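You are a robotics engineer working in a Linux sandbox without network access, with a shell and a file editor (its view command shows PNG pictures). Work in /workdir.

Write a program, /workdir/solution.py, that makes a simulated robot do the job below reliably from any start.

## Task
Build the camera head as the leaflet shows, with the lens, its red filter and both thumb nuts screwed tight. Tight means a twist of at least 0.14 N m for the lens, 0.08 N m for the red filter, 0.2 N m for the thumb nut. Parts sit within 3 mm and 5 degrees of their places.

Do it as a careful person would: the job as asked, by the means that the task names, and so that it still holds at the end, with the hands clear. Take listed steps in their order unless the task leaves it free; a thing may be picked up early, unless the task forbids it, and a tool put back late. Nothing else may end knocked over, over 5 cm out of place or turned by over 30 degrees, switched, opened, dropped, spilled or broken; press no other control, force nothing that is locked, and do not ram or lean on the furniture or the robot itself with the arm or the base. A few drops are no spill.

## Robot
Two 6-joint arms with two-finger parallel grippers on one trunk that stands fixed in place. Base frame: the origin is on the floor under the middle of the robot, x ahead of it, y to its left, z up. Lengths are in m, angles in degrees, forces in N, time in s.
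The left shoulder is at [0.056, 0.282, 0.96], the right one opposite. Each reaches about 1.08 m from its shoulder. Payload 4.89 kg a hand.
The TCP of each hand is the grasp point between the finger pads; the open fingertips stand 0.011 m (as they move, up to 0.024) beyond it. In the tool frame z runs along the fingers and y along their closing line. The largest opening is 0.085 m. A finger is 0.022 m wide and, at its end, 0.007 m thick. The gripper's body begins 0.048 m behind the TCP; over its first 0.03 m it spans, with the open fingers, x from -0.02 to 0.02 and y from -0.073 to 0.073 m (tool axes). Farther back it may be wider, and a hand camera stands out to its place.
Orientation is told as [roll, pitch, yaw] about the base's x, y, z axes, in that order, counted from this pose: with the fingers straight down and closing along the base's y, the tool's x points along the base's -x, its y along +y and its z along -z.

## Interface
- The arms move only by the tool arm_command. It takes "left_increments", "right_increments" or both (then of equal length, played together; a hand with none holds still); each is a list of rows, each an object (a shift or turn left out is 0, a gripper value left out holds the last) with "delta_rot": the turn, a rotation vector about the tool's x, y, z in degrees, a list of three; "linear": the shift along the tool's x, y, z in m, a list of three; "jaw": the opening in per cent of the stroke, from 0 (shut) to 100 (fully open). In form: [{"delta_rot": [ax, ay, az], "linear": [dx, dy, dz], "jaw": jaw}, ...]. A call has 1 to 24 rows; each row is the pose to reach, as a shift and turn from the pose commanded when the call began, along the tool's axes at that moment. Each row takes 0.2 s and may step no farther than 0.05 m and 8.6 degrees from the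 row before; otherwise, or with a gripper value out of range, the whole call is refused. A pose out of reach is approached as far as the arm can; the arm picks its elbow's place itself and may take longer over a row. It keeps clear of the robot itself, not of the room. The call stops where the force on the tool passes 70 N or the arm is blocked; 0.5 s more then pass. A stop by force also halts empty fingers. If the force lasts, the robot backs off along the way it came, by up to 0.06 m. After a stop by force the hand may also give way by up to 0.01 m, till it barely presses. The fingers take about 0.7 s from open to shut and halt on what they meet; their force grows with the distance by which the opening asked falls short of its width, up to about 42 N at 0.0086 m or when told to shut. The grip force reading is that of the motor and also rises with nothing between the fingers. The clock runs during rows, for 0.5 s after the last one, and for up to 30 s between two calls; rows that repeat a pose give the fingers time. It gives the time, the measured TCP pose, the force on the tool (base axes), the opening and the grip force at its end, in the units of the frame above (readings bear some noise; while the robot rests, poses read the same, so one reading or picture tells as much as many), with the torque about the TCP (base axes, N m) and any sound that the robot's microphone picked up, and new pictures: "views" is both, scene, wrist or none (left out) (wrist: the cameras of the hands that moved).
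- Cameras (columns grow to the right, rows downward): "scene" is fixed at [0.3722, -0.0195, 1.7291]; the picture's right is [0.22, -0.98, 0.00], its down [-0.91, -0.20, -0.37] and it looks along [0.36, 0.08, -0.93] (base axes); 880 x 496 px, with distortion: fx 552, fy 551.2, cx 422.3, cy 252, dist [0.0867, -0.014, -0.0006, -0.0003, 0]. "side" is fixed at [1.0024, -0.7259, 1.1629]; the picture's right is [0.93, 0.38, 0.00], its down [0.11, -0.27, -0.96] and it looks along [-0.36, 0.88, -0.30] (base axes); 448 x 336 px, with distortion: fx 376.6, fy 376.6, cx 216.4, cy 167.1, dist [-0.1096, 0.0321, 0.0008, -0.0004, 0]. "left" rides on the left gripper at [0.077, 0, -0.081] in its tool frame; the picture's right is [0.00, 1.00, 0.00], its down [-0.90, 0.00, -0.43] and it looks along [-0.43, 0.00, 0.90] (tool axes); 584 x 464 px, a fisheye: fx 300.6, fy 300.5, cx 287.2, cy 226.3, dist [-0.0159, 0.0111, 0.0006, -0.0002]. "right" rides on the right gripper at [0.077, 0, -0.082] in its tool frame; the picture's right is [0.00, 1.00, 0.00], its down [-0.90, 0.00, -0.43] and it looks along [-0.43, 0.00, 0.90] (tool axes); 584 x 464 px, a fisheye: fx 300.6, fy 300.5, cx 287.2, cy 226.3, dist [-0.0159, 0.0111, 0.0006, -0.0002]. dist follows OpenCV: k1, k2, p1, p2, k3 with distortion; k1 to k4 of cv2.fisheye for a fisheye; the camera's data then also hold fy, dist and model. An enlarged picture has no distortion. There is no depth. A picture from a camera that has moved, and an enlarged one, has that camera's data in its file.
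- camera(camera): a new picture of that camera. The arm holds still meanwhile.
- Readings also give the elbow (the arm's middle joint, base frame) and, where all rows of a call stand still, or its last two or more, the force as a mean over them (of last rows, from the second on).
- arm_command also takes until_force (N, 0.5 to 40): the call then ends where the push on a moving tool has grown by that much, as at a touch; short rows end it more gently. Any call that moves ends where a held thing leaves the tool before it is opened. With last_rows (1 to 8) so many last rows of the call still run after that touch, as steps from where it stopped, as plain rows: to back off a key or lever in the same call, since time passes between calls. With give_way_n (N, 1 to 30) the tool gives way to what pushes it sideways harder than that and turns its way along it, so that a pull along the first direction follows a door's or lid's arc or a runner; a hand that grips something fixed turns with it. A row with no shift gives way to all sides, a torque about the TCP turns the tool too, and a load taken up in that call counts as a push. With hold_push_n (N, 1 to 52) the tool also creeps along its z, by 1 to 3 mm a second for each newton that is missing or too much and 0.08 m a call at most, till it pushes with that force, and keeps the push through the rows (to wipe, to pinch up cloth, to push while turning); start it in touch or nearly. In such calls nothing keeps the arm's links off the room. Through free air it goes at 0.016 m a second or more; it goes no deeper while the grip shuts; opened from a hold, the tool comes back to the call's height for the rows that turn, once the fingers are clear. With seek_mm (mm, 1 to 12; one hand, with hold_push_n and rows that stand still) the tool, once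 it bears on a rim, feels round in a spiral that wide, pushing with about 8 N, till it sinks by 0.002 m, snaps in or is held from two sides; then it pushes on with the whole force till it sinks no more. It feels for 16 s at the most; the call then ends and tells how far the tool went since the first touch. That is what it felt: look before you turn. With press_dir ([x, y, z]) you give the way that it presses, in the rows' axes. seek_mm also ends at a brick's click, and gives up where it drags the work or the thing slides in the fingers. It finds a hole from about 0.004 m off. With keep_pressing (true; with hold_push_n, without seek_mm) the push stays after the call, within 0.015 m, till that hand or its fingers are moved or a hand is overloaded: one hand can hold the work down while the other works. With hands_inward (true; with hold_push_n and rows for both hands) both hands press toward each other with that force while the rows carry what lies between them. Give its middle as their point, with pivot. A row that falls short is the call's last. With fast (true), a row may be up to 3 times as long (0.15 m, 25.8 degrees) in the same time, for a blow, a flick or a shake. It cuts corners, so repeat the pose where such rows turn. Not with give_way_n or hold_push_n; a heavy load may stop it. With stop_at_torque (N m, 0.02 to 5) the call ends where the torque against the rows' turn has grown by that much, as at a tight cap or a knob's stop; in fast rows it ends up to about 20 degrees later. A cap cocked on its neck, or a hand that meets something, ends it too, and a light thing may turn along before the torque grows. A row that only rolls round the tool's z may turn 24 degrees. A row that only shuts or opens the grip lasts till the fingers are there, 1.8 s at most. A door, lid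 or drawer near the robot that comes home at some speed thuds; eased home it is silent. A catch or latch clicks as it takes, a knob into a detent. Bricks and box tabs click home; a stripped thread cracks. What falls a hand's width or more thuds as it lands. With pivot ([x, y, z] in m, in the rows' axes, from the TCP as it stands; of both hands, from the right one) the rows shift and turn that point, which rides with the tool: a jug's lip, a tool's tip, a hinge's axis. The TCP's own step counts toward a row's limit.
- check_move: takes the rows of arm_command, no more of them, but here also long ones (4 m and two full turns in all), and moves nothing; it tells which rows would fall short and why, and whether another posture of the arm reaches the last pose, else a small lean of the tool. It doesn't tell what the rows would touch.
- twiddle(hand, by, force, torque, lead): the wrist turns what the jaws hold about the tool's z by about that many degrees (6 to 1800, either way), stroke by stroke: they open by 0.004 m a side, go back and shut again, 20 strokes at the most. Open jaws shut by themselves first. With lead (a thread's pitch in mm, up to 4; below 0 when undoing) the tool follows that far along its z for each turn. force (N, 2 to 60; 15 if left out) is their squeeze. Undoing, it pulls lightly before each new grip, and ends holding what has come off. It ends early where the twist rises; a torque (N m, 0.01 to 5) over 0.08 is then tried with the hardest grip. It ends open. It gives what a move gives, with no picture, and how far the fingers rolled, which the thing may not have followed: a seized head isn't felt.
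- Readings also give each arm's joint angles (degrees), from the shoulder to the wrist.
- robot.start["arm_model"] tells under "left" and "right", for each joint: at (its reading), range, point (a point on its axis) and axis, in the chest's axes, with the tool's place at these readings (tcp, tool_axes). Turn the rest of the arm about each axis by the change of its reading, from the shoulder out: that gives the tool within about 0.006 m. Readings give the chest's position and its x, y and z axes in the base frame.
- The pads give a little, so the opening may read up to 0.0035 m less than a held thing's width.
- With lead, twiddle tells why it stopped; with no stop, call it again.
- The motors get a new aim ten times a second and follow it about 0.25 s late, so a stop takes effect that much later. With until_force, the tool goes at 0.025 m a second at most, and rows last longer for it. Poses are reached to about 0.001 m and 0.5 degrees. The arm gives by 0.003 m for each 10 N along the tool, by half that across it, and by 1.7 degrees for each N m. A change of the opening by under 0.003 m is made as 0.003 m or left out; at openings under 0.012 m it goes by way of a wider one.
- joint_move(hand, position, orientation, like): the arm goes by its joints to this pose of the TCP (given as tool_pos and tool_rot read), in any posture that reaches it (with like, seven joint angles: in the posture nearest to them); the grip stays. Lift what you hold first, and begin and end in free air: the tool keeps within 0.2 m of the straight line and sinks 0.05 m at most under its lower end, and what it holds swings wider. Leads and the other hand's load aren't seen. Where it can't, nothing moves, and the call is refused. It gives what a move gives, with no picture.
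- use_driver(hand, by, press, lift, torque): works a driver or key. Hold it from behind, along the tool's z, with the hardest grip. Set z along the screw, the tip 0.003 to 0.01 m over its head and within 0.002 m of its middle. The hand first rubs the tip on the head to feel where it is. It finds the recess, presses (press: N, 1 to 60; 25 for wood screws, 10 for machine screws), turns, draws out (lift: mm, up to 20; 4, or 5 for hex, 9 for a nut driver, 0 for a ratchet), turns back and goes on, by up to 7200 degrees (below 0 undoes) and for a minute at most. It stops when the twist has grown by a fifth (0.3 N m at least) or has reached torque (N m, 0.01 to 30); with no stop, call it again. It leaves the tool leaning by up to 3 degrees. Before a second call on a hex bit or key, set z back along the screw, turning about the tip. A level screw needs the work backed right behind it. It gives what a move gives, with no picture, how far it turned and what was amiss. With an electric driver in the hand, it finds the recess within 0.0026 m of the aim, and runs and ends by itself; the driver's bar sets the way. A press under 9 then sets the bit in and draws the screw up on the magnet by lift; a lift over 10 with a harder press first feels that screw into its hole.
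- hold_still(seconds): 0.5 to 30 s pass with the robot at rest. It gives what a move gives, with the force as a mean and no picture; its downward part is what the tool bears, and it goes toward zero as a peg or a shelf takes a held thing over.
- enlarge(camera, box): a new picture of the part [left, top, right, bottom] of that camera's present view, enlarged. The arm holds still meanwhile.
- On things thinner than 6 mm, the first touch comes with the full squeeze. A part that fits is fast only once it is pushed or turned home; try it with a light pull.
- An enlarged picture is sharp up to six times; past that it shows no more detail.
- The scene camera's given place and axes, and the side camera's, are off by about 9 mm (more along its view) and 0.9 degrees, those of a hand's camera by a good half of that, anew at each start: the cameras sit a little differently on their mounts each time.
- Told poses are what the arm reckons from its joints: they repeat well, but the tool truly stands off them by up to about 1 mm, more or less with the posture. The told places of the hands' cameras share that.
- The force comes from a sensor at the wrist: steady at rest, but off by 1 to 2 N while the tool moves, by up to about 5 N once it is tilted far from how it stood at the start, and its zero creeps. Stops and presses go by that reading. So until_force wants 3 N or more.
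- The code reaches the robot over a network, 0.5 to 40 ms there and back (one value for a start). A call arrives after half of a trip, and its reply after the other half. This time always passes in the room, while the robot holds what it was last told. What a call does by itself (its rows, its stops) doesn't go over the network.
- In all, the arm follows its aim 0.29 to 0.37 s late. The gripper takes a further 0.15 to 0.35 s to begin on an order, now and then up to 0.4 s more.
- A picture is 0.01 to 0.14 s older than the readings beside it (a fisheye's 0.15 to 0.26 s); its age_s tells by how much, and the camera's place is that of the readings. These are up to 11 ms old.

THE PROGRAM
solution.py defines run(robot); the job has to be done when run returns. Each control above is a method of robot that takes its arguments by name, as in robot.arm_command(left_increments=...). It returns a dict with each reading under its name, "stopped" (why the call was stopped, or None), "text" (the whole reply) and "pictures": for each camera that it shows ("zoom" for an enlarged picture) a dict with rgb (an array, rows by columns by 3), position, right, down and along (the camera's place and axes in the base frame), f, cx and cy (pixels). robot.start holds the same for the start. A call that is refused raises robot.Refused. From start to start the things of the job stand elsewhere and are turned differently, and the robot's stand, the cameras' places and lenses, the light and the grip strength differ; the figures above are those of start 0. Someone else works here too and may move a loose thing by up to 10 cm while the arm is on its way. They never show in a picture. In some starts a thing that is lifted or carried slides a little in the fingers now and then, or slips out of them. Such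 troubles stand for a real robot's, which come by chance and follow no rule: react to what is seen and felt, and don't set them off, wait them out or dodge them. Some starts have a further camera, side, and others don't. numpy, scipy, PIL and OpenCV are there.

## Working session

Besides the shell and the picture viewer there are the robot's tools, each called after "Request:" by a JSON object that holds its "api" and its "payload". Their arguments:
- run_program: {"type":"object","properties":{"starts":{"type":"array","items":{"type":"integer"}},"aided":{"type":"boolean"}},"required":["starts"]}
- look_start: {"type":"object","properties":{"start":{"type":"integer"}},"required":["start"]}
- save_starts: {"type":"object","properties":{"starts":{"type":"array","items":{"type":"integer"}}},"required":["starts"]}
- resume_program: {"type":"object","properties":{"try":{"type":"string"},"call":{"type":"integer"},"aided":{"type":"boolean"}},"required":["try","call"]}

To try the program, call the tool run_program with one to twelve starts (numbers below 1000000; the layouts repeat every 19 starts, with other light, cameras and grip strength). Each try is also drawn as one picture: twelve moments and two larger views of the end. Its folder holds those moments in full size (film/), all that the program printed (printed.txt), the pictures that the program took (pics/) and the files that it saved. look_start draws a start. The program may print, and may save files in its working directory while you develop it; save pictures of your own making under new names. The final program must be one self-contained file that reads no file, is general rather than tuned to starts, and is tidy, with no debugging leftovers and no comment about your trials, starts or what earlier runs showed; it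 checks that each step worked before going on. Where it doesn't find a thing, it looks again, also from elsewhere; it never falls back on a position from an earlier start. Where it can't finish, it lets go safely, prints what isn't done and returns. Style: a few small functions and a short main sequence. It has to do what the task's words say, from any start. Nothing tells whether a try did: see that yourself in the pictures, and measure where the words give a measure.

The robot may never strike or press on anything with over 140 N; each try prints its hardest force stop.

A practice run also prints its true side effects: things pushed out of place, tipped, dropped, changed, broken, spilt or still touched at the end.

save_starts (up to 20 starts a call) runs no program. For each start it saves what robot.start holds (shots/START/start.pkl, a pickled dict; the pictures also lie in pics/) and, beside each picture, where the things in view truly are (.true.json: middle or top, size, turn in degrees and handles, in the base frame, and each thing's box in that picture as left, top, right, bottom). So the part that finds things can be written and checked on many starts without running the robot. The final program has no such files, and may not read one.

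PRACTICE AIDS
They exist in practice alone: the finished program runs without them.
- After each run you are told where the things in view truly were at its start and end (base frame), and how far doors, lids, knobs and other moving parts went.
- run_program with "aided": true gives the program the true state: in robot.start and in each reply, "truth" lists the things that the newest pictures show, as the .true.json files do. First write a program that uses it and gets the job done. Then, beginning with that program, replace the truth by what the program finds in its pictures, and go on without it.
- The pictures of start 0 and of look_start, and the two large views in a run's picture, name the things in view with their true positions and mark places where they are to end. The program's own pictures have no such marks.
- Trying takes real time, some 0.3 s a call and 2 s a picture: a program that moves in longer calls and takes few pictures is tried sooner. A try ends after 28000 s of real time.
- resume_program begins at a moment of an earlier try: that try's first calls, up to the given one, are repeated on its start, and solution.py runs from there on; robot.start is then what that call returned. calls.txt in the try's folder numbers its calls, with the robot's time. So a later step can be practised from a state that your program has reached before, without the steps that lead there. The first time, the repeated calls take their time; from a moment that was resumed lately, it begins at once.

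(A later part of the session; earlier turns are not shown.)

```bash
cd /workdir; cat src/b_shapes.py src/b_vision.py
```

```text
# ---------------------------------------------------------------- shapes

class Lathe:
    """A solid of revolution; its profile lists (radius, height) in mm."""
    CELL = 0.1 * MM

    def __init__(self, profile, x=0, y=0):
        self.profile, self.origin = np.array(profile) * MM, np.array([x, y, 0]) * MM
        self.radius, (self.foot, self.top) = self.profile[:, 0].max(), np.sort(self.profile[:, 1])[[0, -1]]
        cells = np.round((self.profile - [0, self.foot]) / self.CELL + [0, 2]).astype(np.int32)
        section = cv2.fillPoly(np.zeros(cells.max(0)[::-1] + 3, np.uint8), [cells], 1)
        self.section = cv2.erode(section, np.ones((3, 3), np.uint8)) > 0

    def contains(self, points):
        x, y, z = np.moveaxis(points - self.origin, -1, 0)
        row = np.clip((z - self.foot) / self.CELL + 2.5, 0, self.section.shape[0] - 1)
        column = np.minimum(np.hypot(x, y) / self.CELL + 0.5, self.section.shape[1] - 1)
        return self.section[row.astype(int), column.astype(int)]

    def distance(self, points):
        x, y, z = np.moveaxis(points - self.origin, -1, 0)
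        return outside(np.stack([np.hypot(x, y) - self.radius, np.maximum(self.foot - z, z - self.top)], -1))

    def edges(self, eye, gap):
        """Points and directions of its circles and of its flanks as seen from eye."""
        for radius, z in self.profile[self.profile[:, 0] > 0]:
            a = np.linspace(0, 2 * np.pi, int(2 * np.pi * radius / gap) + 12, endpoint=False)
            yield self.origin + np.c_[radius * np.cos(a), radius * np.sin(a), z + 0 * a], np.c_[-np.sin(a), np.cos(a), 0 * a]
        eye = eye - self.origin
        for (radius, low), (upper_radius, high) in zip(self.profile, self.profile[1:]):
            if radius == upper_radius and high - low > gap and 0 < radius < norm(eye[:2]):
                for side in (1, -1):
                    rim = self.origin + radius * level(heading(eye) + side * np.degrees(np.arccos(radius / norm(eye[:2]))))
                    yield line(rim + Z * low, rim + Z * high, gap)


class Block:
    """A box between two corners, given in mm."""

    def __init__(self, low, high):
        self.origin, self.half = np.add(high, low) * MM / 2, np.subtract(high, low) * MM / 2

    def contains(self, points):
        return (abs(points - self.origin) < self.half - 0.1 * MM).all(-1)

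    def distance(self, points):
        return outside(abs(points - self.origin) - self.half)

    def edges(self, eye, gap):
        for along, signs in product(range(3), product((1, -1), repeat=2)):
            yield line(*(self.origin + self.half * np.insert(signs, along, end) for end in (-1, 1)), gap)


def outside(excess):
    return norm(np.maximum(excess, 0)) + np.minimum(excess.max(-1), 0)


def line(start, end, gap):
    count = int(norm(end - start) / gap) + 1
    return start + np.outer((np.arange(count) + 0.5) / count, end - start), np.tile(unit(end - start), (count, 1))


class Shape:
    def __init__(self, name, solids, size, grip=0):
        """size is its width and height, grip the length below its top that the pads may take (mm)."""
        self.name, self.solids = name, solids
        self.width, self.height, self.grip = size[0] * MM, size[1] * MM, grip * MM
        self.middle = Z * self.height / 2
        self.freedoms = [X, Y] if len(solids) == 1 else [X, Y, Z]
        self.hull = np.vstack([points for solid in solids for points, _ in solid.edges(Z, self.width / 20)])
        self.reach = norm(self.hull - self.middle).max()

    def about(self, middle, R):
        """Its pose with that middle and those axes."""
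        return Pose(middle - R @ self.middle, R)

    def joined(self, other, place):
        """This shape with the other one set on it at place."""
        added = [copy(solid) for solid in other.solids]
        for solid in added:
            solid.origin = solid.origin + place
        return Shape(self.name, self.solids + added, (self.width / MM, self.height / MM))

    def distance(self, points):
        return np.min([solid.distance(points) for solid in self.solids], 0)

    def outline(self, eye, gap):
        """The points and directions of the edges that show from eye."""
        points, directions = map(np.vstack, zip(*(edge for solid in self.solids for edge in solid.edges(eye, gap))))
        rays = points[:, None] + unit(eye - points)[:, None] * np.geomspace(0.3 * MM, 2 * self.reach, 28)[:, None]
        hidden = np.any([solid.contains(rays).any(1) for solid in self.solids], 0)
        return points[~hidden], directions[~hidden]


BOARD_TOP, BOARD_THICKNESS = 0.75, 10 * MM
STUD_OFFSET, STUD_TOP, PLATE_TOP, MOUNT_TOP = 60 * MM, 113 * MM, 12 * MM, 57.7 * MM
STUDS = [Lathe([(0, 12), (3, 12), (3, 111.5), (2, 113), (0, 113)], x) for x in (60, -60)]
BOARD = Shape("board", [Block((-310, -160, -10), (310, 160, 0))], (320, 0))
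PEGS = Shape("pegs", [Lathe([(0, 0), (3, 0), (3, 18), (0, 18)], x, 90) for x in (-170, -240)], (6, 18))
SURROUNDINGS = Shape("table and walls", [Block((-2000, -2000, -200), (2000, 2000, -10)), Block((-2000, 450, 0), (2000, 900, 2000)),
                                         Block((-2000, -100, 0), (-720, 450, 2000)), Block((650, -2000, 0), (2000, 450, 300))], (4000, 0))
LEAFLET = Shape("leaflet", [Block((-210, 0, 0), (210, 0.5, 303))], (303, 303))
EASEL = Shape("leaflet and stand", [Block((-212, -2, 0), (212, 170, 308))], (303, 303))
BODY = Shape("camera body", [Block((-77.4, -41.7, 4), (77.4, 41.7, 11.4)), Block((-21.7, -21.7, 12), (21.7, 21.7, 48.3)),
                             Lathe([(13, 48), (17, 48), (17, 57.4), (13, 57.4)])] + STUDS, (84, 113))
STUD_TIP = Shape("stud tip", [Lathe([(0, -9), (3, -9), (3, -1.5), (2, 0), (0, 0)])], (6, 0))
MOUNT_RIM = Shape("mount rim", [Lathe([(17, -0.3), (13.05, -0.3)])], (34, 0))
MARKS = [(STUD_TIP, np.array([STUD_OFFSET, 0, STUD_TOP])), (STUD_TIP, np.array([-STUD_OFFSET, 0, STUD_TOP])), (MOUNT_RIM, Z * MOUNT_TOP)]
LENS = Shape("lens", [Lathe([(0, 0), (11.5, 0), (12.5, 0.9), (12.5, 4.5), (16, 4.5), (17.5, 6), (17.5, 44.1), (17.1, 44.5),
                             (15.2, 44.5), (15.2, 40.5), (0, 40.5)])], (35, 44.5), 18)
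FILTER = Shape("red filter", [Lathe([(0, 0), (15, 0), (15, 3.5), (18, 3.5), (18, 11.5), (17.5, 12), (14.4, 12),
                                     (14.4, 10.6), (0, 10.6)])], (36, 12), 7.5)
SPACER = Shape("spacer", [Lathe([(3.5, 0), (7, 0), (7, 85.7), (3.5, 85.7)])], (14, 86), 26)
RING = Shape("ring light", [Lathe([(21.9, 0), (38.8, 0), (38.8, 17.2), (37.5, 17.7), (21.9, 17.7)]),
                            Block((38, -10.8, 12), (72, 10.8, 18)), Block((-72, -10.8, 12), (-38, 10.8, 18)),
                            Lathe([(3.6, 18)], 60), Lathe([(3.6, 18)], -60)], (78, 18), 15)
NUT = Shape("thumb nut", [Lathe([(3.3, 0), (7.5, 0), (7.5, 4), (12.5, 4.3), (12.5, 14.5), (12, 15), (3.9, 15),
                                 (3.3, 14.4)])], (25, 15), 11)


# Where a part's foot ends on the body and at what height it first meets its seat (m); pitch (mm) and least twist (N m) of its thread.
Seat = namedtuple("Seat", "shape place entry pitch twist", defaults=(0, 0))
SEATS = [Seat(LENS, Z * 53.9 * MM, MOUNT_TOP, 0.8, 0.14), Seat(FILTER, Z * 94.8 * MM, 98.3 * MM, 0.75, 0.08),
         *(Seat(SPACER, stud.origin + Z * PLATE_TOP, STUD_TOP) for stud in STUDS), Seat(RING, Z * 86 * MM, 101 * MM),
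         *(Seat(NUT, stud.origin + Z * 104 * MM, STUD_TOP, 1.0, 0.2) for stud in STUDS)]

# ---------------------------------------------------------------- seeing

def camera_pose(picture):
    axes = np.c_[picture["right"], picture["down"], picture["along"]]
    return Pose(np.array(picture["position"]), Rotation.from_matrix(axes).as_matrix())


class View:
    """An undistorted picture. Its camera sits at mount on carrier, the tool or the room."""

    def __init__(self, image, f, centre, carrier, mount=upright((0, 0, 0))):
        self.image, self.f, self.centre, self.carrier, self.mount = image, f, centre, carrier, mount

    @classmethod
    def of(cls, picture, *placing):
        image = np.sqrt(picture["rgb"].astype(np.float32) / 255)
        return cls(image, picture["f"], np.array([picture["cx"], picture["cy"]]), *placing)

    @property
    def camera(self):
        return self.carrier @ self.mount

    def pixels(self, points):
        seen = self.camera.inverse()(points)
        return seen[..., :2] / seen[..., 2:] * self.f + self.centre

    def levelled(self, middle, grain, half=0):
        """The view as if it looked straight down: grain metres a pixel, half pixels to each side of middle."""
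        offset = (self.camera.p - middle) / grain
        flat = View(None, offset[2], half + offset[:2] * [1, -1], Pose(self.camera.p, np.diag([1.0, -1, -1])))
        if half:
            corners = middle + grain * half * np.array([(1, 1, 0), (1, -1, 0), (-1, 1, 0), (-1, -1, 0)])
            warp = cv2.getPerspectiveTransform(*(np.float32(view.pixels(corners)) for view in (self, flat)))
            smooth = cv2.GaussianBlur(self.image, (0, 0), max(0.3, 0.4 * grain * self.scale(middle)))
            flat.image = cv2.warpPerspective(smooth, warp, (2 * half + 1,) * 2, borderValue=(np.nan,) * 3)
        return flat

    def scale(self, point):
        """Pixels per metre at point."""
        return self.f / self.camera.inverse()(point)[2]

    def shows(self, pixels):
        return ((pixels > 3) & (pixels < np.array(self.image.shape[1::-1]) - 4)).all(-1)

    def outline(self, shape, pose, gap):
        """Edge points of the shape with their pixels and their normals in the picture."""
        points, directions = shape.outline(pose.inverse()(self.camera.p), gap)
        pixels = self.pixels(pose(points))
        along = unit(self.pixels(pose(points + directions * 0.1 * MM)) - pixels)
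        return points, pixels, along[:, ::-1] * [1, -1]

    def nearest_edges(self, pixels, normals, reach):
        """Offset along each normal to the likeliest edge within reach (pixels), and its weight."""
        blur = max(0.9, reach / 7)
        offsets = np.arange(-reach - 2 * blur, reach + 2 * blur, blur / 2)
        image = cv2.GaussianBlur(self.image, (0, 0), blur)
        grids = [(pixels[:, None] + offsets[:, None] * normals[:, None] + side * blur * normals[:, None, ::-1] * [1, -1])
                 .astype(np.float32) for side in (-2, 0, 2)]
        profile = np.mean([cv2.remap(image, grid, None, cv2.INTER_CUBIC, borderMode=cv2.BORDER_REPLICATE) for grid in grids], 0)
        slope, offsets = norm(profile[:, 2:] - profile[:, :-2]), offsets[2:-2]
        before, at, after = slope[:, :-2], slope[:, 1:-1], slope[:, 2:]
        merit = ((at > before) & (at >= after)) * at / (at + 0.04) * np.exp(-1.4 * (offsets / reach) ** 2)
        best = np.arange(len(pixels)), merit.argmax(1)
        finer = np.clip((before - after)[best] / ((before - 2 * at + after)[best] - 1e-9) / 2, -1, 1)
        weight = (merit[best] > 0) * at[best] ** 2 / (at[best] ** 2 + 0.015 ** 2)
        return offsets[best[1]] + finer * blur / 2, weight


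def edge_terms(view, shape, pose, reach):
    """How far the edges in view lie off (mm), their weights, and how a change of pose moves them."""
    points, pixels, normals = view.outline(shape, pose, shape.width / 30)
    offsets, weights = view.nearest_edges(pixels, normals, max(2.5, reach * MM * view.scale(pose(shape.middle))))
    seen = view.camera.inverse()(pose(points))
    pull = np.c_[normals, -(normals * seen[:, :2]).sum(1) / seen[:, 2]] @ view.camera.R.T @ pose.R
    slopes = np.c_[pull, np.cross(points - shape.middle, pull) * np.radians(1) / MM]
    shown = view.shows(pixels)
    return (offsets * seen[:, 2] / view.f / MM)[shown], weights[shown], slopes[shown]


def fit(shape, pose, views, leeway, reaches=(2, 2, 1.2, 0.8, 0.5, 0.35, 0.35)):
    """Draws the shape onto the edges in the views; leeway is the doubt in each of its six freedoms (mm, degrees)."""
    stiffness, total = 1 / (np.array(leeway) + 1e-4) ** 2, np.zeros(6)
    for reach in reaches:
        offsets, weights, slopes = map(np.concatenate, zip(*(edge_terms(view, shape, pose, reach) for view in views)))
        step = np.zeros(6)
        for spread in reach * np.array([0.7, 0.5, 0.35, 0.25, 0.25]):
            weighted = slopes.T * weights / (spread ** 2 + (offsets - slopes @ step) ** 2) / 10
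            step = np.linalg.solve(weighted @ slopes + np.diag(stiffness), weighted @ offsets - stiffness * total)
        total += step
        pose = shape.about(*Pose(pose(shape.middle), pose.R).nudged(step))
    return pose


def agreement(shape, pose, views, within=0.35):
    """The share of the shape's edges that the views show within so many mm."""
    offsets, weights, _ = map(np.concatenate, zip(*(edge_terms(view, shape, pose, 2 * within) for view in views)))
    return weights @ np.exp(-(offsets / within) ** 2) / max(len(weights), 20)


def best_fit(shape, guesses, views, leeway):
    """Fits all guesses, then the best one turned about its axis too, where that shows; gives agreement and pose."""
    def best(starts):
        return max((fit(shape, start, views, leeway) for start in starts), key=lambda pose: agreement(shape, pose, views))

    pose = best(guesses)
    pose = best(pose @ upright((0, 0, 0), yaw) for yaw in (range(-24, 25, 4) if shape is RING else [0]))
    return agreement(shape, pose, views), pose


def edge_field(image):
    """Edge directions as doubled angles, so that dark on light and light on dark count alike."""
    image = cv2.GaussianBlur(image, (0, 0), 0.7)
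    gx, gy = cv2.Sobel(image, -1, 1, 0) / 8, cv2.Sobel(image, -1, 0, 1) / 8
    field = np.dstack([(gx * gx - gy * gy).sum(2), 2 * (gx * gy).sum(2)])
    return np.nan_to_num(cv2.GaussianBlur(field / (norm(field)[..., None] + 0.02 ** 2), (0, 0), 0.7))


def search(shape, guesses, view, radius, grain):
    """Slides each guess, all with one middle, by up to radius; gives their best scores and the middles there."""
    middle = guesses[0](shape.middle)
    outlines = [view.levelled(middle, grain).outline(shape, guess, 2 * grain)[1:] for guess in guesses]
    slack, half = int(radius / grain) + 1, int(max(abs(pixels).max() for pixels, _ in outlines)) + 2
    field = edge_field(view.levelled(middle, grain, slack + half).image)
    scores, middles = [], []
    for pixels, normals in outlines:
        columns, rows = np.round(pixels + half).astype(int).T
        template = np.zeros((2 * half + 1, 2 * half + 1, 2), np.float32)
        doubled = np.c_[normals[:, 0] ** 2 - normals[:, 1] ** 2, 2 * normals.prod(1)]
        template[rows, columns] = doubled / (1.1 + doubled @ doubled.mean(0))[:, None]  # rare directions weigh more
        _, score, _, at = cv2.minMaxLoc(cv2.matchTemplate(field, template, cv2.TM_CCORR))
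        scores.append(score / norm(template).sum())
        middles.append(middle + grain * np.array([at[0] - slack, slack - at[1], 0]))
    return np.array(scores), np.array(middles)


def meeting(views, points):
    """The point nearest to the cameras' rays through the points."""
    rays = unit(points - [view.camera.p for view in views])
    across = np.eye(3) - rays[:, :, None] * rays[:, None] + 1e-3 * np.outer(Z, Z)
    return np.linalg.solve(across.sum(0), (across @ points[..., None]).sum(0)[:, 0])


def recognise(shape, middle, turns, views, radius, grain, freedoms=()):
    """The best of the turns for a shape near middle, refined about its own axes in freedoms: score and pose."""
    coarseness = 8
    for _ in range(12):
        guesses = [shape.about(middle, R) for R in turns]
        scores, middles = map(np.array, zip(*(search(shape, guesses, view, radius, grain) for view in views)))
        best = scores.sum(0).argmax()
        middle, R, radius = meeting(views, middles[:, best]), turns[best], min(radius, 6 * grain)
        coarseness /= 2 if best == 0 else 1
        if coarseness < 1:
            break
        step = np.degrees(coarseness * grain / shape.reach)
        turns = [R] + [R @ turn(axis * step * sign) for axis in freedoms for sign in (1, -1)]
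    return scores[:, best].mean(), shape.about(middle, R)
```

```bash
cd /workdir; cat src/e_find.py; cat dev/t17.py dev/t18.py dev/t10.py dev/hook.py dev/mk.sh dev/lg2.sh dev/ed.py; cat dev/exp15.py
```

```text
# ---------------------------------------------------------------- finding things

def yaws(R, span, step):
    return [R @ turn(Z * yaw) for yaw in np.arange(-span, span, step)]


def find_bench(bench):
    """Finds board, body and leaflet from the scene camera, and picks the nearer hand to work with."""
    for hand in (bench.hand, bench.idle):
        hand.move(hand.tool.moved(Z * 0.03))
        hand.move(hand.home)
    box = [0, 0, *bench.robot.start["pictures"]["scene"]["rgb"].shape[1::-1]]
    picture = bench.robot.enlarge(camera="scene", box=box)["pictures"]["zoom"]
    views = [View.of(picture, camera_pose(picture))]
    score, board = recognise(BOARD, np.array([0.7, 0, BOARD_TOP]), yaws(np.eye(3), 90, 2), views, 0.55, 5 * MM, [Z])
    board = board if board.R[:, 1] @ board.p > 0 else board @ upright((0, 0, 0), 180)
    _, body = recognise(BODY, board(BODY.middle), yaws(board.R, 90, 6), views, 0.15, 2.5 * MM, [Z])
    leanings = [R @ turn(-X * 30) for R in yaws(board.R, 27, 3)]
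    _, leaflet = max((recognise(LEAFLET, board([x, 0.3, 0.121]), leanings, views, 0.1, 6 * MM, [Z * 0.87 - Y * 0.5])
                      for x in (-0.15, 0, 0.15)), key=lambda found: found[0])
    bench.board, bench.body, bench.leaflet = board, body, leaflet
    bench.hand, bench.idle = sorted((bench.hand, bench.idle), key=lambda hand: norm(hand.shoulder - body.p) + 0.1 * hand.sign)


def body_in(view, head, body, doubt):
    """The body's pose as one view shows it, of its two alike ways round the one nearer to body; doubt is that in its height (mm)."""
    _, seen = recognise(head, body(head.middle), yaws(body.R, 90, 4), [view], 0.12, 1.2 * MM, [Z])
    seen = fit(head, seen, [view], (8, 8, doubt, doubt / 8, doubt / 8, 2), (4, 4, 3, 3, 2, 1.5, 1, 0.7))
    return upright(seen.p, heading(body.R[:, 0]) + wrap(2 * heading(body.R.T @ seen.R[:, 0])) / 2)


def sight_marks(hand, body, marks):
    """Enlarges each of these marks of the body; gives view, place and pixel of those that show well."""
    for mark, place in marks:
        view = hand.look(body(place), 0.02)
        _, pose = recognise(mark, body(place), [body.R], [view], 4 * MM, 0.2 * MM)
        pose = fit(mark, pose, [view], (1, 1, 0, 0, 0, 0), (0.4, 0.3, 0.25))
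        if agreement(mark, pose, [view], 0.25) > 0.45:
            yield view, place, view.pixels(pose.p)


def resect(body, mount, sightings, leeway):
    """The body's pose and the camera's mount that explain the sightings best, and the misfits left (mm)."""
    def misfit(change):
        errors = []
        for view, place, pixel in sightings:
            view.mount, point = mount.nudged(change[6:]), body.nudged(change[:6])(place)
            errors += list((view.pixels(point) - pixel) / view.scale(point) / MM)
        return np.r_[errors, 0.1 * change / (np.array(leeway) + 1e-3)]

    result = least_squares(misfit, np.zeros(12), loss="soft_l1", f_scale=0.1)
    return body.nudged(result.x[:6]), mount.nudged(result.x[6:]), abs(result.fun[:-12])


def calibrate(bench):
    """Finds how the camera sits on the hand, and the body's pose, from views of the body from far and near."""
    hand, body, sightings = bench.hand, bench.body, []
    bench.parts = [Part(SPACER, bench.board @ upright(peg.origin)) for peg in PEGS.solids]
    leeway = (10, 10, 10, 0.1, 0.1, 3, 10, 10, 10, 1, 1, 1)
    for count, slant in ((2, 20), (1, 50)):
        for view in bench.views(body(Z * 0.07), 0.11, 0.2, count, slant):
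            body = body_in(view, BODY, body, 8)
            sightings += sight_marks(hand, body, MARKS)
    body, hand.mount, _ = resect(body, CAMERA_MOUNT, sightings, leeway)
    shift = body.p - bench.body.p
    bench.board, bench.leaflet, bench.body = bench.board.moved(shift), bench.leaflet.moved(shift), body
    for (_, stud), yaws_tried in zip(MARKS, ((0, 20, -20), (180, 160, 200))):
        bench.travel(bench.above(stud + Z * 0.04, yaws_tried))
        sightings += sight_marks(hand, body, MARKS)
    bench.body, hand.mount, misfits = resect(body, CAMERA_MOUNT, sightings, leeway)
    if len(sightings) < 9 or np.median(misfits) > 0.2:
        raise Failed("the views of the camera body disagree")


def attitudes(shape, tilts, step):
    """Turns of a part with its axis at these tilts from upright, about step degrees apart."""
    if shape is RING:
        return [turn(Z * yaw) @ turn(X * tilt) for tilt in tilts if tilt % 180 == 0 for yaw in range(0, 180, step)]
    return [turn(Z * yaw) @ turn(X * tilt) for tilt in tilts
            for yaw in np.arange(0, 360, step / max(np.sin(np.radians(tilt)), 1e-3))]


def tone(shape, image):
    """How much each pixel looks like the part: brass for a nut, dark for the lens, else unlike the ground."""
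    red, green, blue = cv2.split(image)
    ratio = image / (cv2.medianBlur(np.uint8(255 * np.nan_to_num(image, nan=np.nanmedian(image))), 61) + 1.0) * 255
    tones = {NUT: (np.minimum(red, green) - blue) / (green + blue + 0.01) / 0.2, LENS: (1 - ratio[..., 0]) / 0.35}
    return np.nan_to_num(np.clip(tones.get(shape, abs(1 - ratio[..., 1]) / 0.3), 0, 1))


def blot_out(image, view, solid, pose):
    points = pose(np.vstack([points for points, _ in solid.edges(Z, 0.01)]))
    hull = cv2.convexHull(np.int32(view.pixels(points[view.camera.inverse()(points)[:, 2] > 0.02])))
    cv2.fillConvexPoly(image, hull, 0)
    cv2.polylines(image, [hull], True, 0, 3)


def blobs(bench, shape, sweep):
    """Likeness, middle and view of the blobs in the sweep's views that might be such a part, apart from known things."""
    known = [(solid, part.pose) for part in bench.parts if part.pose and (shape is not NUT or part.shape is NUT)
             for solid in part.shape.solids]
    known += [(LEAFLET.solids[0], bench.leaflet)] + [(solid, bench.body) for solid in bench.head.solids[1:]]
    grain, half = 2 * MM, 100
    for place, view in sweep:
        flat = view.levelled(place, grain, half)
        likeness = tone(shape, flat.image)
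        for solid, pose in known:
            blot_out(likeness, flat, solid, pose)
        near, far = (cv2.GaussianBlur(likeness, (0, 0), share * shape.width / grain) for share in (0.3, 0.9))
        likeness = 1.2 * near - 2 * far
        for row, column in np.argwhere((likeness == cv2.dilate(likeness, np.ones((15, 15)))) & (likeness > 0.04)):
            yield likeness[row, column], place + [(column - half) * grain, (half - row) * grain, shape.height / 2], view


def candidates(bench, shape, sweep):
    """Distinct poses at which a part of that shape may lie, likeliest first. The ring is told by its outline alone."""
    if shape is RING:
        seeds, radius = [(0, place + shape.middle, view) for place, view in sweep], 0.18
    else:
        seeds, radius = sorted(blobs(bench, shape, sweep), key=lambda seed: -seed[0])[:40 if shape is SPACER else 12], 0.7 * shape.reach
    found, poses = [], []
    for likeness, middle, view in seeds:
        score, pose = recognise(shape, middle, attitudes(shape, (0, 40, 90, 180), 12), [view], radius,
                                max(1.2 * MM, shape.reach / 40), shape.freedoms)
        found.append((score + likeness / 2, pose))
    for score, pose in sorted(found, key=lambda entry: -entry[0]):
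        if score > 0.45 and all(norm(pose(shape.middle) - other(shape.middle)) > 0.02 for other in poses):
            poses.append(pose)
    return poses


def sweep(bench, places):
    """Views from high up of these places (x, y in the board's axes)."""
    places = [bench.board([x, y, 0]) for x, y in places]
    return [(place, view) for place in places for view in bench.views(place, 0.17, 0.35, 1, 10)]


WHOLE_BOARD = [(x, -0.08) for x in (0.3, 0.1, -0.1, -0.3)] + [(x, 0.15) for x in (-0.3, -0.1, 0.1, 0.3)]


def survey(bench):
    """Looks over the board, puts board and leaflet right and finds the loose parts."""
    seen = sweep(bench, WHOLE_BOARD)
    views = [view for _, view in seen]
    bench.board = fit(BOARD, bench.board, views, (8, 8, 0, 0, 0, 1.5), (12, 8, 5, 3, 2))
    if agreement(BOARD, bench.board, views, 3) < 0.4:
        raise Failed("the board isn't where it seemed to be")
    bench.leaflet = fit(LEAFLET, bench.leaflet, views, (10, 10, 5, 1, 1.5, 1.5), (15, 10, 6, 4, 2))
    bench.parts = [Part(SPACER, bench.board @ upright(peg.origin)) for peg in PEGS.solids]
    for shape in (RING, NUT, NUT, FILTER, LENS):
        bench.parts.append(Part(shape, *candidates(bench, shape, seen)[:1]))
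    for part in bench.parts[len(PEGS.solids):]:
        locate(bench, part)


def close_fit(bench, part, middle, R, views):
    """Fits the part from a rough pose; gives its pose and a score, lower if it floats or sinks into things."""
    shape = part.shape
    _, pose = recognise(shape, middle, [R], views, shape.reach / 4, shape.reach / 45, shape.freedoms)
    pose = fit(shape, pose, views, (3, 3, 3, 5, 5, 5 * (shape is RING)), (1.5, 1, 0.7, 0.5, 0.35, 0.35))
    gap = bench.room(np.c_[pose(shape.hull), np.zeros(len(shape.hull))], part)
    return agreement(shape, pose, views) - 0.12 * min(abs(gap) / 0.004, 1) ** 2, pose


def measure(bench, part):
    """Looks at the part from near and fits it in all attitudes, either end up; tells whether it is there."""
    shape, found = part.shape, [(0, None)]
    views = list(bench.views(part.middle, shape.reach + 0.02))
    for tilts in ((0, 20), (75, 90, 105), (40, 55), (160, 180), (125, 140)):
        turns = attitudes(shape, tilts, 12)
        if turns and len(views) > 1 and max(score for score, _ in found) < 0.62:
            _, rough = recognise(shape, part.middle, turns, views, 0.02, shape.reach / 22, shape.freedoms)
            found += [close_fit(bench, part, rough(shape.middle), rough.R @ turn(X * flip), views) for flip in (0, 180)]
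    score, pose = max(found, key=lambda entry: entry[0])
    if score < 0.37:
        return False
    if shape is SPACER and pose.axis[2] < 0:
        pose = shape.about(pose(shape.middle), pose.R @ turn(X * 180))
    if angle(pose.axis, Z) < 4:
        pose = fit(shape, shape.about(pose(shape.middle), turn(swing(pose.axis, Z)) @ pose.R), views, (1, 1, 1, 0, 0, shape is RING), (0.5, 0.35))
    part.pose = pose
    return True


def locate(bench, part):
    """Measures the part; where it isn't there, looks round that place, then over the board and the table beside it."""
    if part.pose and measure(bench, part):
        return
    last = [[bench.board.inverse()(part.middle)[:2]]] if part.pose else []
    for places in last + [WHOLE_BOARD, [(x * 1.5, y * 1.5) for x, y in WHOLE_BOARD]]:
        part.pose = None
        for part.pose in candidates(bench, part.shape, sweep(bench, places))[:3]:
            if measure(bench, part):
                return
    part.pose = None
    raise Failed(f"the {part.shape.name} is nowhere to be seen")


def sight_body(bench, head):
    """Measures the body's pose anew from where the hand is, finely by its bare stud tips; tells how far it had moved."""
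    hand, before = bench.hand, bench.body
    view = hand.look(before(Z * 0.06), 0.12)
    body = body_in(view, head, before, 0)
    body = body.moved(Z * (before.p - body.p))
    bare = [(mark, place) for mark, place in MARKS[:2] if head.distance(place + Z * MM) > 0]
    sightings = list(sight_marks(hand, body, bare))
    if bare and not sightings or agreement(head, body, [view], 0.7) < 0.15:
        raise Failed("the camera body doesn't show")
    bench.body = resect(body, hand.mount, sightings, (2, 2, 0, 0, 0, 1) + (0,) * 6)[0]
    return norm(bench.body.p - before.p)
exec(open('/workdir/dev/off.py').read())
SS={LENS:[(0,53.9)],FILTER:[(0,94.8)],SPACER:[(60,12),(-60,12)],RING:[(0,86)],NUT:[(60,104),(-60,104)]}
def random_bench(s):
    rng=np.random.default_rng(s); b=true_bench(s); u=rng.uniform
    b.board=upright(b.board.p+[u(-.04,.04),u(-.04,.04),0],heading(b.board.R[:,0])+u(-4,4)); b.body=b.board@upright((0,.045,0))
    b.leaflet=b.board@upright((u(-.13,.13),u(.28,.355),-.01),u(-15,15))@Pose(-Y*0.0965,turn(-X*30))
    b.parts=[Part(SPACER,b.board@upright(peg.origin)) for peg in PEGS.solids]
    for shape in (RING,LENS,FILTER,NUT,NUT):
        while True:
            c=b.board([u(-.305,.305),u(-.155,.155),0]); R=turn(Z*u(0,360))
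            pose=shape.about(c+Z*.0175,R@turn(X*90)) if shape is LENS else Pose(c,R)
            if distance_to(b.things(),pose(shape.hull)).min()>.01: break
        b.parts.append(Part(shape,pose))
    return b
for s in range(int(sys.argv[1]),int(sys.argv[2])):
    b=random_bench(s); lay=' '.join('%s(%d,%d)'%(p.shape.name.split()[-1][:3],*(b.board.inverse()(p.middle)[:2]*1000)) for p in b.parts[2:]); t0=time.time(); out=[]; h=b.hand
    try:
        for (_,stud),y in zip(MARKS,((0,20,-20),(180,160,200))): t=b.above(stud+Z*.04,y); b.travel(t); out.append('%d/%d'%(angle(t.axis,-Z),h.posture(t).roll))
        out.append('sweep%d'%len(sweep(b,WHOLE_BOARD)))
    except Failed as e: out.append('FAIL cal '+str(e))
    for shape in (LENS,FILTER,SPACER,RING,NUT):
        for part,(x,z) in zip([p for p in b.parts if p.shape is shape],SS[shape]):
            o=shape.name.split()[-1][:4]+'(%d)'%angle(part.pose.axis,Z)
            if shape is SPACER and part.pose.axis[2]<0: pass
            try:
              for k in range(4):
                st=b.stations(part.middle,.2,2,20); o+='' if len(st)>1 else ' FAIL stations'
                for t in st: b.travel(t)
                g=choose_grip(b,part); h.opening=g.opening; b.travel(backed(g.tool)); held=g.tool.inverse()@part.pose
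                o+=' [lean%d t%d r%d g%d a%d]'%(angle(g.tool.axis,-Z),angle(held.axis,-Z),h.posture(g.tool).roll,(g.opening-shape.width)*1000+.5,round(held(Z*(shape.height-shape.grip/2))[0]*1000)) if not(g.straight and angle(g.tool.axis,-Z)<1 and g.opening>min(.084,shape.width+.013)) else ''
                part.held=held; h.tool=g.tool.moved(Z*LIFT); h.opening=shape.width
                if g.straight: break
                t=set_down_pose(b,part,held,free_spots(b,part),(0,90,-90)); b.travel(t.moved(Z*LIFT)); b.used_spots.append((t@held).p); part.pose=t@held; part.held=None; h.tool=backed(t); h.opening=min(.085,shape.width+.014)
                o+='>(%d,%d)r%d'%(*(b.board.inverse()(part.pose.p)[:2]*100),h.posture(t).roll)
              seat=b.body@upright((x*MM,0,z*MM))
              tools=[seat@upright((0,0,0),yaw)@part.held.inverse() for yaw in range(0,360,180 if shape is RING else 15)]
              ok=[t for t in tools if b.clearance([t,t.moved(Z*(max(.113-z*MM,0)+.025))],min(.085,shape.width+.01),laden=False)>.002]
              S=[q for q in SEATS if q.shape is shape and abs(q.place[0]-x*MM)<.001][0]; t=in_line(b,part,S,HOVER,(90,-90)); b.travel(t); t=in_line(b,part,S,S.entry+.004,(0,180) if shape is RING else (90,-90)); t=t.moved(Z*(S.place[2]-S.entry-.004)); o+=' r%d c%.1f'%(h.posture(t).roll,1000*b.clearance([t],min(.085,shape.width+.014),laden=False)); ok=[t]
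              t=min(ok,key=lambda t:abs(h.posture(t).roll)); part.pose=t@part.held; part.held=None; h.tool=backed(t); h.opening=min(.085,shape.width+.014)
              b.travel(b.above(np.array([x*MM,0,HOVER+.03]))); b.head=b.head.joined(shape,S.place); b.parts.remove(part)
            except (Failed,ValueError,AttributeError) as e: o+=' FAIL '+str(e); part.held=None
            out.append(o)
    print(s,'%.0fs cpu %.0f'%(b.rows*.2,time.time()-t0),' | '.join(out),lay,b.hand.side,b.board.p,flush=True)
import sys
src=open('/workdir/dev/t17.py').read()
src=src.replace("for s in range(int(sys.argv[1]),int(sys.argv[2])):","""_route=Bench.route
def route(self,a,g):
    try: return _route(self,a,g)
    except Failed:
        cl=self.clearance; log=[]
        def spy(tools,*x,**k):
            r=cl(tools,*x,**k); log.append(round(r*1000,1)); return r
        self.clearance=spy
        try: _route(self,a,g)
        except Failed: pass
        del self.clearance
        print('ROUTE',self.hand.split(a),self.hand.split(g),'load',self.load and self.load.shape.name,self.hand.opening,[float(x) for x in log]); raise
Bench.route=route
for s in map(int,sys.argv[1:]):""")
exec(src)
exec(open('/workdir/dev/off.py').read())
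SS={LENS:[(0,53.9)],FILTER:[(0,94.8)],SPACER:[(60,12),(-60,12)],RING:[(0,86)],NUT:[(60,104),(-60,104)]}
for s in map(int,sys.argv[1:]) if sys.argv[1:] else range(19):
    b=true_bench(s); t0=time.time(); out=[]; h=b.hand
    for (_,stud),y in zip(MARKS,((0,20,-20),(180,160,200))): t=b.above(stud+Z*.04,y); b.travel(t); out.append('%d/%d'%(angle(t.axis,-Z),h.posture(t).roll))
    for shape in (LENS,FILTER,SPACER,RING,NUT):
        for part,(x,z) in zip([p for p in b.parts if p.shape is shape],SS[shape]):
            o=shape.name.split()[-1][:4]+'(%d)'%angle(part.pose.axis,Z)
            if shape is SPACER and part.pose.axis[2]<0: pass
            try:
              for k in range(4):
                for t in b.stations(part.middle,.2,2,20): b.travel(t)
                g=choose_grip(b,part); h.opening=g.opening; b.travel(backed(g.tool)); held=g.tool.inverse()@part.pose
                o+=' [lean%d t%d r%d g%d a%d]'%(angle(g.tool.axis,-Z),angle(held.axis,-Z),h.posture(g.tool).roll,(g.opening-shape.width)*1000+.5,round(held(Z*(shape.height-shape.grip/2))[0]*1000)) if not(g.straight and angle(g.tool.axis,-Z)<1 and g.opening>min(.084,shape.width+.013)) else ''
                part.held=held; h.tool=g.tool.moved(Z*LIFT); h.opening=shape.width
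                if g.straight: break
                t=set_down_pose(b,part,held,free_spots(b,part),(0,90,-90)); b.travel(t.moved(Z*LIFT)); b.used_spots.append((t@held).p); part.pose=t@held; part.held=None; h.tool=backed(t); h.opening=min(.085,shape.width+.014)
                o+='>(%d,%d)r%d'%(*(b.board.inverse()(part.pose.p)[:2]*100),h.posture(t).roll)
              seat=b.body@upright((x*MM,0,z*MM))
              tools=[seat@upright((0,0,0),yaw)@part.held.inverse() for yaw in range(0,360,180 if shape is RING else 15)]
              ok=[t for t in tools if b.clearance([t,t.moved(Z*(max(.113-z*MM,0)+.025))],min(.085,shape.width+.01),laden=False)>.002]
              S=[q for q in SEATS if q.shape is shape and abs(q.place[0]-x*MM)<.001][0]; t=in_line(b,part,S,HOVER,(90,-90)); b.travel(t); t=in_line(b,part,S,S.entry+.004,(0,180) if shape is RING else (90,-90)); t=t.moved(Z*(S.place[2]-S.entry-.004)); o+=' r%d c%.1f'%(h.posture(t).roll,1000*b.clearance([t],min(.085,shape.width+.014),laden=False)); ok=[t]
              t=min(ok,key=lambda t:abs(h.posture(t).roll)); part.pose=t@part.held; part.held=None; h.tool=backed(t); h.opening=min(.085,shape.width+.014)
              b.travel(b.above(np.array([x*MM,0,HOVER+.03]))); b.head=b.head.joined(shape,S.place); b.parts.remove(part)
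            except (Failed,ValueError,AttributeError) as e: o+=' FAIL '+str(e); part.held=None
            out.append(o)
    print(s,'%.0fs cpu %.0f'%(b.rows*.2,time.time()-t0),' | '.join(out),flush=True)


import pickle, sys, time
np.set_printoptions(suppress=True, linewidth=200, precision=2)
VIEWS = []; CALLS = [0]; LOG = open('log.txt', 'w'); CLOCK = [0.0]
def log(*a): print(*a, file=LOG, flush=True)
def text(pose): return f"{pose.p*1000} axis {np.degrees(pose.axis)} yaw {heading(pose.R[:,0]):.2f}"
def _names(skip=2, n=4):
    f = sys._getframe(skip); names = []
    while f and len(names) < n:
        if not f.f_code.co_name.startswith(('_', '<')) and f.f_code.co_name not in ('command', 'play'): names.append(f.f_code.co_name)
        f = f.f_back
    return names
class Spy:
    def __init__(s, robot, start=None): s.robot, s.start, s.Refused = robot, start or robot.start, robot.Refused
    def __getattr__(s, name):
        def _call(**k):
            r = getattr(s.robot, name)(**k); CALLS[0] += 1
            side = 'left' if 'left_increments' in k or k.get('hand') == 'left' else 'right'
            o = {a: b for a, b in k.items() if not a.endswith('increments') and a != 'hand'}
            if name == 'enlarge':
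                if 'truth' in r: s.truth = r['truth']
                return r
            CLOCK[0] = r.get('clock', 0)
            extra = {a: r[a] for a in r if not a.startswith(('right', 'left', 'chest', 'stopped')) and a not in ('clock', 'text', 'pictures', 'stopped', 'truth')}
            log(f"#{CALLS[0]} t{r.get('clock')} {'<'.join(_names(2,3))} {o or ''} p{np.array(r[side+'_tool_pos'])*1000} r{r[side+'_tool_rot']} F{r[side+'_wrist_force']} M{r[side+'_moment']} w{r[side+'_gripper_width']*1000:.1f} g{r[side+'_gripper_force']:.0f}", (r['stopped'] or '')[:150].replace('stopped in ','').replace(' (right hand)','').replace('the commanded pose','cp').replace('the force on the tool changed by as much as was asked','TOUCH'), extra or '')
            if k.get('seek_mm'): log('   TEXT', [l for l in r['text'].split('\n') if not l.startswith(('right', 'left', 'clock', 'chest'))])
            return r
        return _call
_look = Hand.look
def _logged(self, point, radius):
    v = _look(self, point, radius)
    VIEWS.append(dict(by=_names(2), call=CALLS[0], point=point, radius=radius, f=v.f, centre=v.centre, carrier=tuple(v.carrier), mount=tuple(v.mount), opening=self.opening))
    pickle.dump(VIEWS, open('views.pkl', 'wb')); log(f"#{CALLS[0]} view {len(VIEWS)-1}", '<'.join(_names(2,3)))
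    return v
Hand.look = _logged
def state(b): return dict(board=tuple(b.board), body=tuple(b.body), leaflet=tuple(b.leaflet), mount=tuple(b.hand.mount), side=b.hand.side, call=CALLS[0],
    done=next(n for n in range(8) if len(BODY.solids) + sum(len(s.shape.solids) for s in SEATS[:n]) == len(b.head.solids)),
    parts=[(p.shape.name, p.pose and tuple(p.pose), p.held and tuple(p.held)) for p in b.parts])
STATES = {}
def mark(b, what):
    STATES[CALLS[0]] = state(b); pickle.dump(STATES, open('states.pkl', 'wb')); log(f'== {what} at call {CALLS[0]} cpu {time.process_time():.0f}')
def revive(robot, folder, call, now=None):
    st = pickle.load(open(f'/workdir/runs/{folder}/states.pkl', 'rb'))[call]; CALLS[0] = now or call
    start = pickle.load(open(f'/workdir/runs/{folder}/start.pkl', 'rb')); pickle.dump(start, open('start.pkl', 'wb'))
    b = Bench(Spy(robot, start))
    if st['side'] != 'right': b.hand, b.idle = b.idle, b.hand
    b.board, b.body, b.leaflet, b.hand.mount = (Pose(*st[k]) for k in ('board', 'body', 'leaflet', 'mount'))
    shapes = {s.shape.name: s.shape for s in SEATS}
    for name, pose, held in st['parts']:
        b.parts.append(Part(shapes[name], pose and Pose(*pose))); b.parts[-1].held = held and Pose(*held)
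    for s in SEATS[:st['done']]: b.head = b.head.joined(s.shape, s.place)
    b.hand.rest(); return b, st['done']
def _wrap(name, show):
    inner = globals()[name]
    def _outer(*a, **k):
        r = inner(*a, **k); show(r, *a); return r
    _outer.__name__ = name
    globals()[name] = _outer
def _rel(b, pose): return text(b.body.inverse() @ pose)
def _truth(b, name):
    return [(t['centre'], t['tilt'], t['yaw']) for t in b.robot.__dict__.get('truth', []) if t['name'] == name]
_wrap('find_bench', lambda r, b: log('   bench', b.hand.side, text(b.board), text(b.body), text(b.leaflet)))
_wrap('resect', lambda r, body, mount, sightings, lee: log('   resect', len(sightings), r[2], text(r[0]), np.r_[(CAMERA_MOUNT.inverse() @ r[1]).p*1000, turn_of((CAMERA_MOUNT.inverse() @ r[1]).R)] if lee[6] else ''))
_wrap('survey', lambda r, b: (log('   survey', [(p.shape.name, p.pose and (p.middle*1000).round().tolist()) for p in b.parts]), mark(b, 'surveyed')))
_wrap('agreement', lambda r, shape, *a: log(f'      agree {shape.name} {r:.2f}') if _names(3,1) not in (['best_fit'], ['best']) else None)
_wrap('best_fit', lambda r, shape, *a: log(f'      best {shape.name} {r[0]:.2f}', text(r[1])))
_wrap('measure', lambda r, b, p: log('   measure', p.shape.name, r, p.middle*1000, f'tilt {angle(p.pose.axis, Z):.1f}', _truth(b, p.shape.name)))
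_wrap('choose_grip', lambda g, b, p: log('   grip', g.straight, f'open {g.opening*1000:.0f} lean {angle(g.tool.axis,-Z):.0f}', text(g.tool.inverse() @ p.pose)))
_wrap('pick', lambda r, b, p, g: (log('   picked', text(p.held)), mark(b, 'picked')))
_wrap('regard', lambda r, b, p: log('   held', text(p.held)))
_wrap('sight_body', lambda r, b, h: log(f'   body moved {r*1000:.2f}', _truth(b, 'camera body')))
_wrap('present', lambda r, b, p, s: mark(b, 'presented'))
_wrap('insert', lambda r, b, p, s: (log('   inserted', _rel(b, b.hand.tool @ p.held)), mark(b, 'inserted')))
_wrap('confirm', lambda r, b, s: log('   confirmed', text(b.body @ upright(s.place)), _truth(b, s.shape.name)))
_wrap('install', lambda r, b, s: (mark(b, 'installed ' + s.shape.name), print('done', s.shape.name, CLOCK[0])))
_recover = recover
def recover(b):
    if b.body: mark(b, 'recover')
    _recover(b)
_failed = Failed.__init__
def _finit(self, *a): log('   !! Failed', a, _names(2, 3)); _failed(self, *a)
Failed.__init__ = _finit
_Bench = Bench.__init__
def _init(self, robot):
    if not isinstance(robot, Spy):
        pickle.dump({k: v for k, v in robot.start.items() if k != 'truth'}, open('start.pkl', 'wb')); robot = Spy(robot)
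    _Bench(self, robot)
Bench.__init__ = _init
_wrap('close_fit', lambda r, b, p, *a: log(f'      fit {r[0]:.2f}@{angle(r[1].axis, Z):.0f}') if r[0] > .4 else None)
cd /workdir; cat src/*.py $@ > solution.py; python3 -c "import ast;ast.parse(open('solution.py').read())"; date
# very brief log: one line per part
for d in "$@"; do echo "=== $d"; python3 - $d <<'PY'
import re,sys
out=''
for l in open('/workdir/runs/'+sys.argv[1]+'/log.txt'):
    s=l.strip(); n=lambda t:[float(x) for x in re.findall(r'-?\d+\.?\d*(?:e-?\d+)?',t)]
    if s.startswith('agree board'): out+=' board '+s.split()[-1]
    elif s.startswith('fit '): out+=' '+s[4:]
    elif s.startswith('measure'): out+=' M:%s%s;'%(s.split()[1][:4],'' if 'True' in s else ' NO')
    elif s.startswith('grip'): out+=' G%s/l%s/o%s'%(s.split()[1][0],s.split()[5],s.split()[3])
    elif s.startswith('best'): out+=' b'+re.search(r'\d\.\d\d',s).group()
    elif s.startswith('held'): v=n(s); out+=' h(%.1f %.1f %.1f|%.0f %.0f)'%tuple(v[:5])
    elif s.startswith('body moved') and n(s)[0]>1.2: out+=' BODY%.1f'%n(s)[0]
    elif s.startswith('inserted'): out+=' in(%.1f %.1f %.1f)'%tuple(n(s)[:3])
    elif s.startswith('confirmed'): out+=' ok%+.1f'%(best-n(s)[2])
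    elif '!! Failed' in s: out+=' \n   !!'+s[9:150]+'\n  '
    elif s.startswith('== '):
        if 'installed' in s or 'surveyed' in s: print(out,'@',s.split()[-3],'t',t); out=''
    elif s.startswith('#') and ' view ' not in s:
        t=s.split()[1][1:]; stop=re.search(r' g-?\d+ ?(.*?)( \{|$)',s).group(1).strip()
        if 'twiddle' in s: out+=' T%s:%s%s'%(re.search(r"torque': ([\d.]{1,4})",s).group(1),re.search(r"rolled': (-?\d+)",s).group(1),'!' if 'torque asked' in s else stop and '['+stop+']')
        elif 'seek_mm' in s: out+=' SEEK'
        elif 'feel<insert' in s: out+=' f' if stop else ' f-'; g=re.search(r' g(\d+)',s).group(1); out+='g'+g
        elif 'feel<set' in s: out+=' down' if stop else ' down(no touch)'
        elif stop: out+=' STOP[%s %s]'%(s.split()[2],stop[:80])
    if s.startswith('best'): best=n(s[s.index('['):])[2]
print(out)
PY
done
def sub(f,a,b):
    f='/workdir/'+f; s=open(f).read(); assert s.count(a)==1,(f,s.count(a),a); open(f,'w').write(s.replace(a,b))
def between(f,a,b,new):
    f='/workdir/'+f; s=open(f).read(); i=s.index(a); j=s.index(b,i+1) if b else len(s); open(f,'w').write(s[:i]+new+s[j:])

def run(robot):
    b, done = revive(robot, '027_start72', 360, 388)
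    hand = b.hand
    def tr():
        r = robot.camera(camera='right'); return [(t['name'][:5], t['centre'], t['yaw']) for t in r.get('truth', []) if t['name'] in ('thumb nut', 'camera body') and t['centre'][2] > .8]
    def mz(n=6): return round(np.mean([robot.hold_still(seconds=0.5)['right_moment'][2] for _ in range(n)]), 3)
    print('zero', mz(), tr())
    for k in range(6):
        print(hand.twiddle(8, 1.0, 0.24), tr())
    hand.move(hand.tool.moved(Z * 0.02)); hand.jaws(0.010)
    p = b.body(SEATS[5].place); 
    print(hand.feel(-Z * 0.03, 5), hand.tool.p, hand.opening)
    for push in (30, 50):
        for k in range(5):
            r = hand.read(robot.arm_command(right_increments=[{}] * 4 * (k == 0) + [{'delta_rot': [0, 0, 2]}, {'delta_rot': [0, 0, 4]}], hold_push_n=push, keep_pressing=True))
            print(push, r['right_moment'], r['right_wrist_force'], r['right_tool_pos'], r['right_tool_rot'], r['right_gripper_width'], r['stopped'])
        print(tr())
    robot.camera(camera='scene')
    hand.move(hand.tool.moved(Z * 0.02)); print(tr())
```

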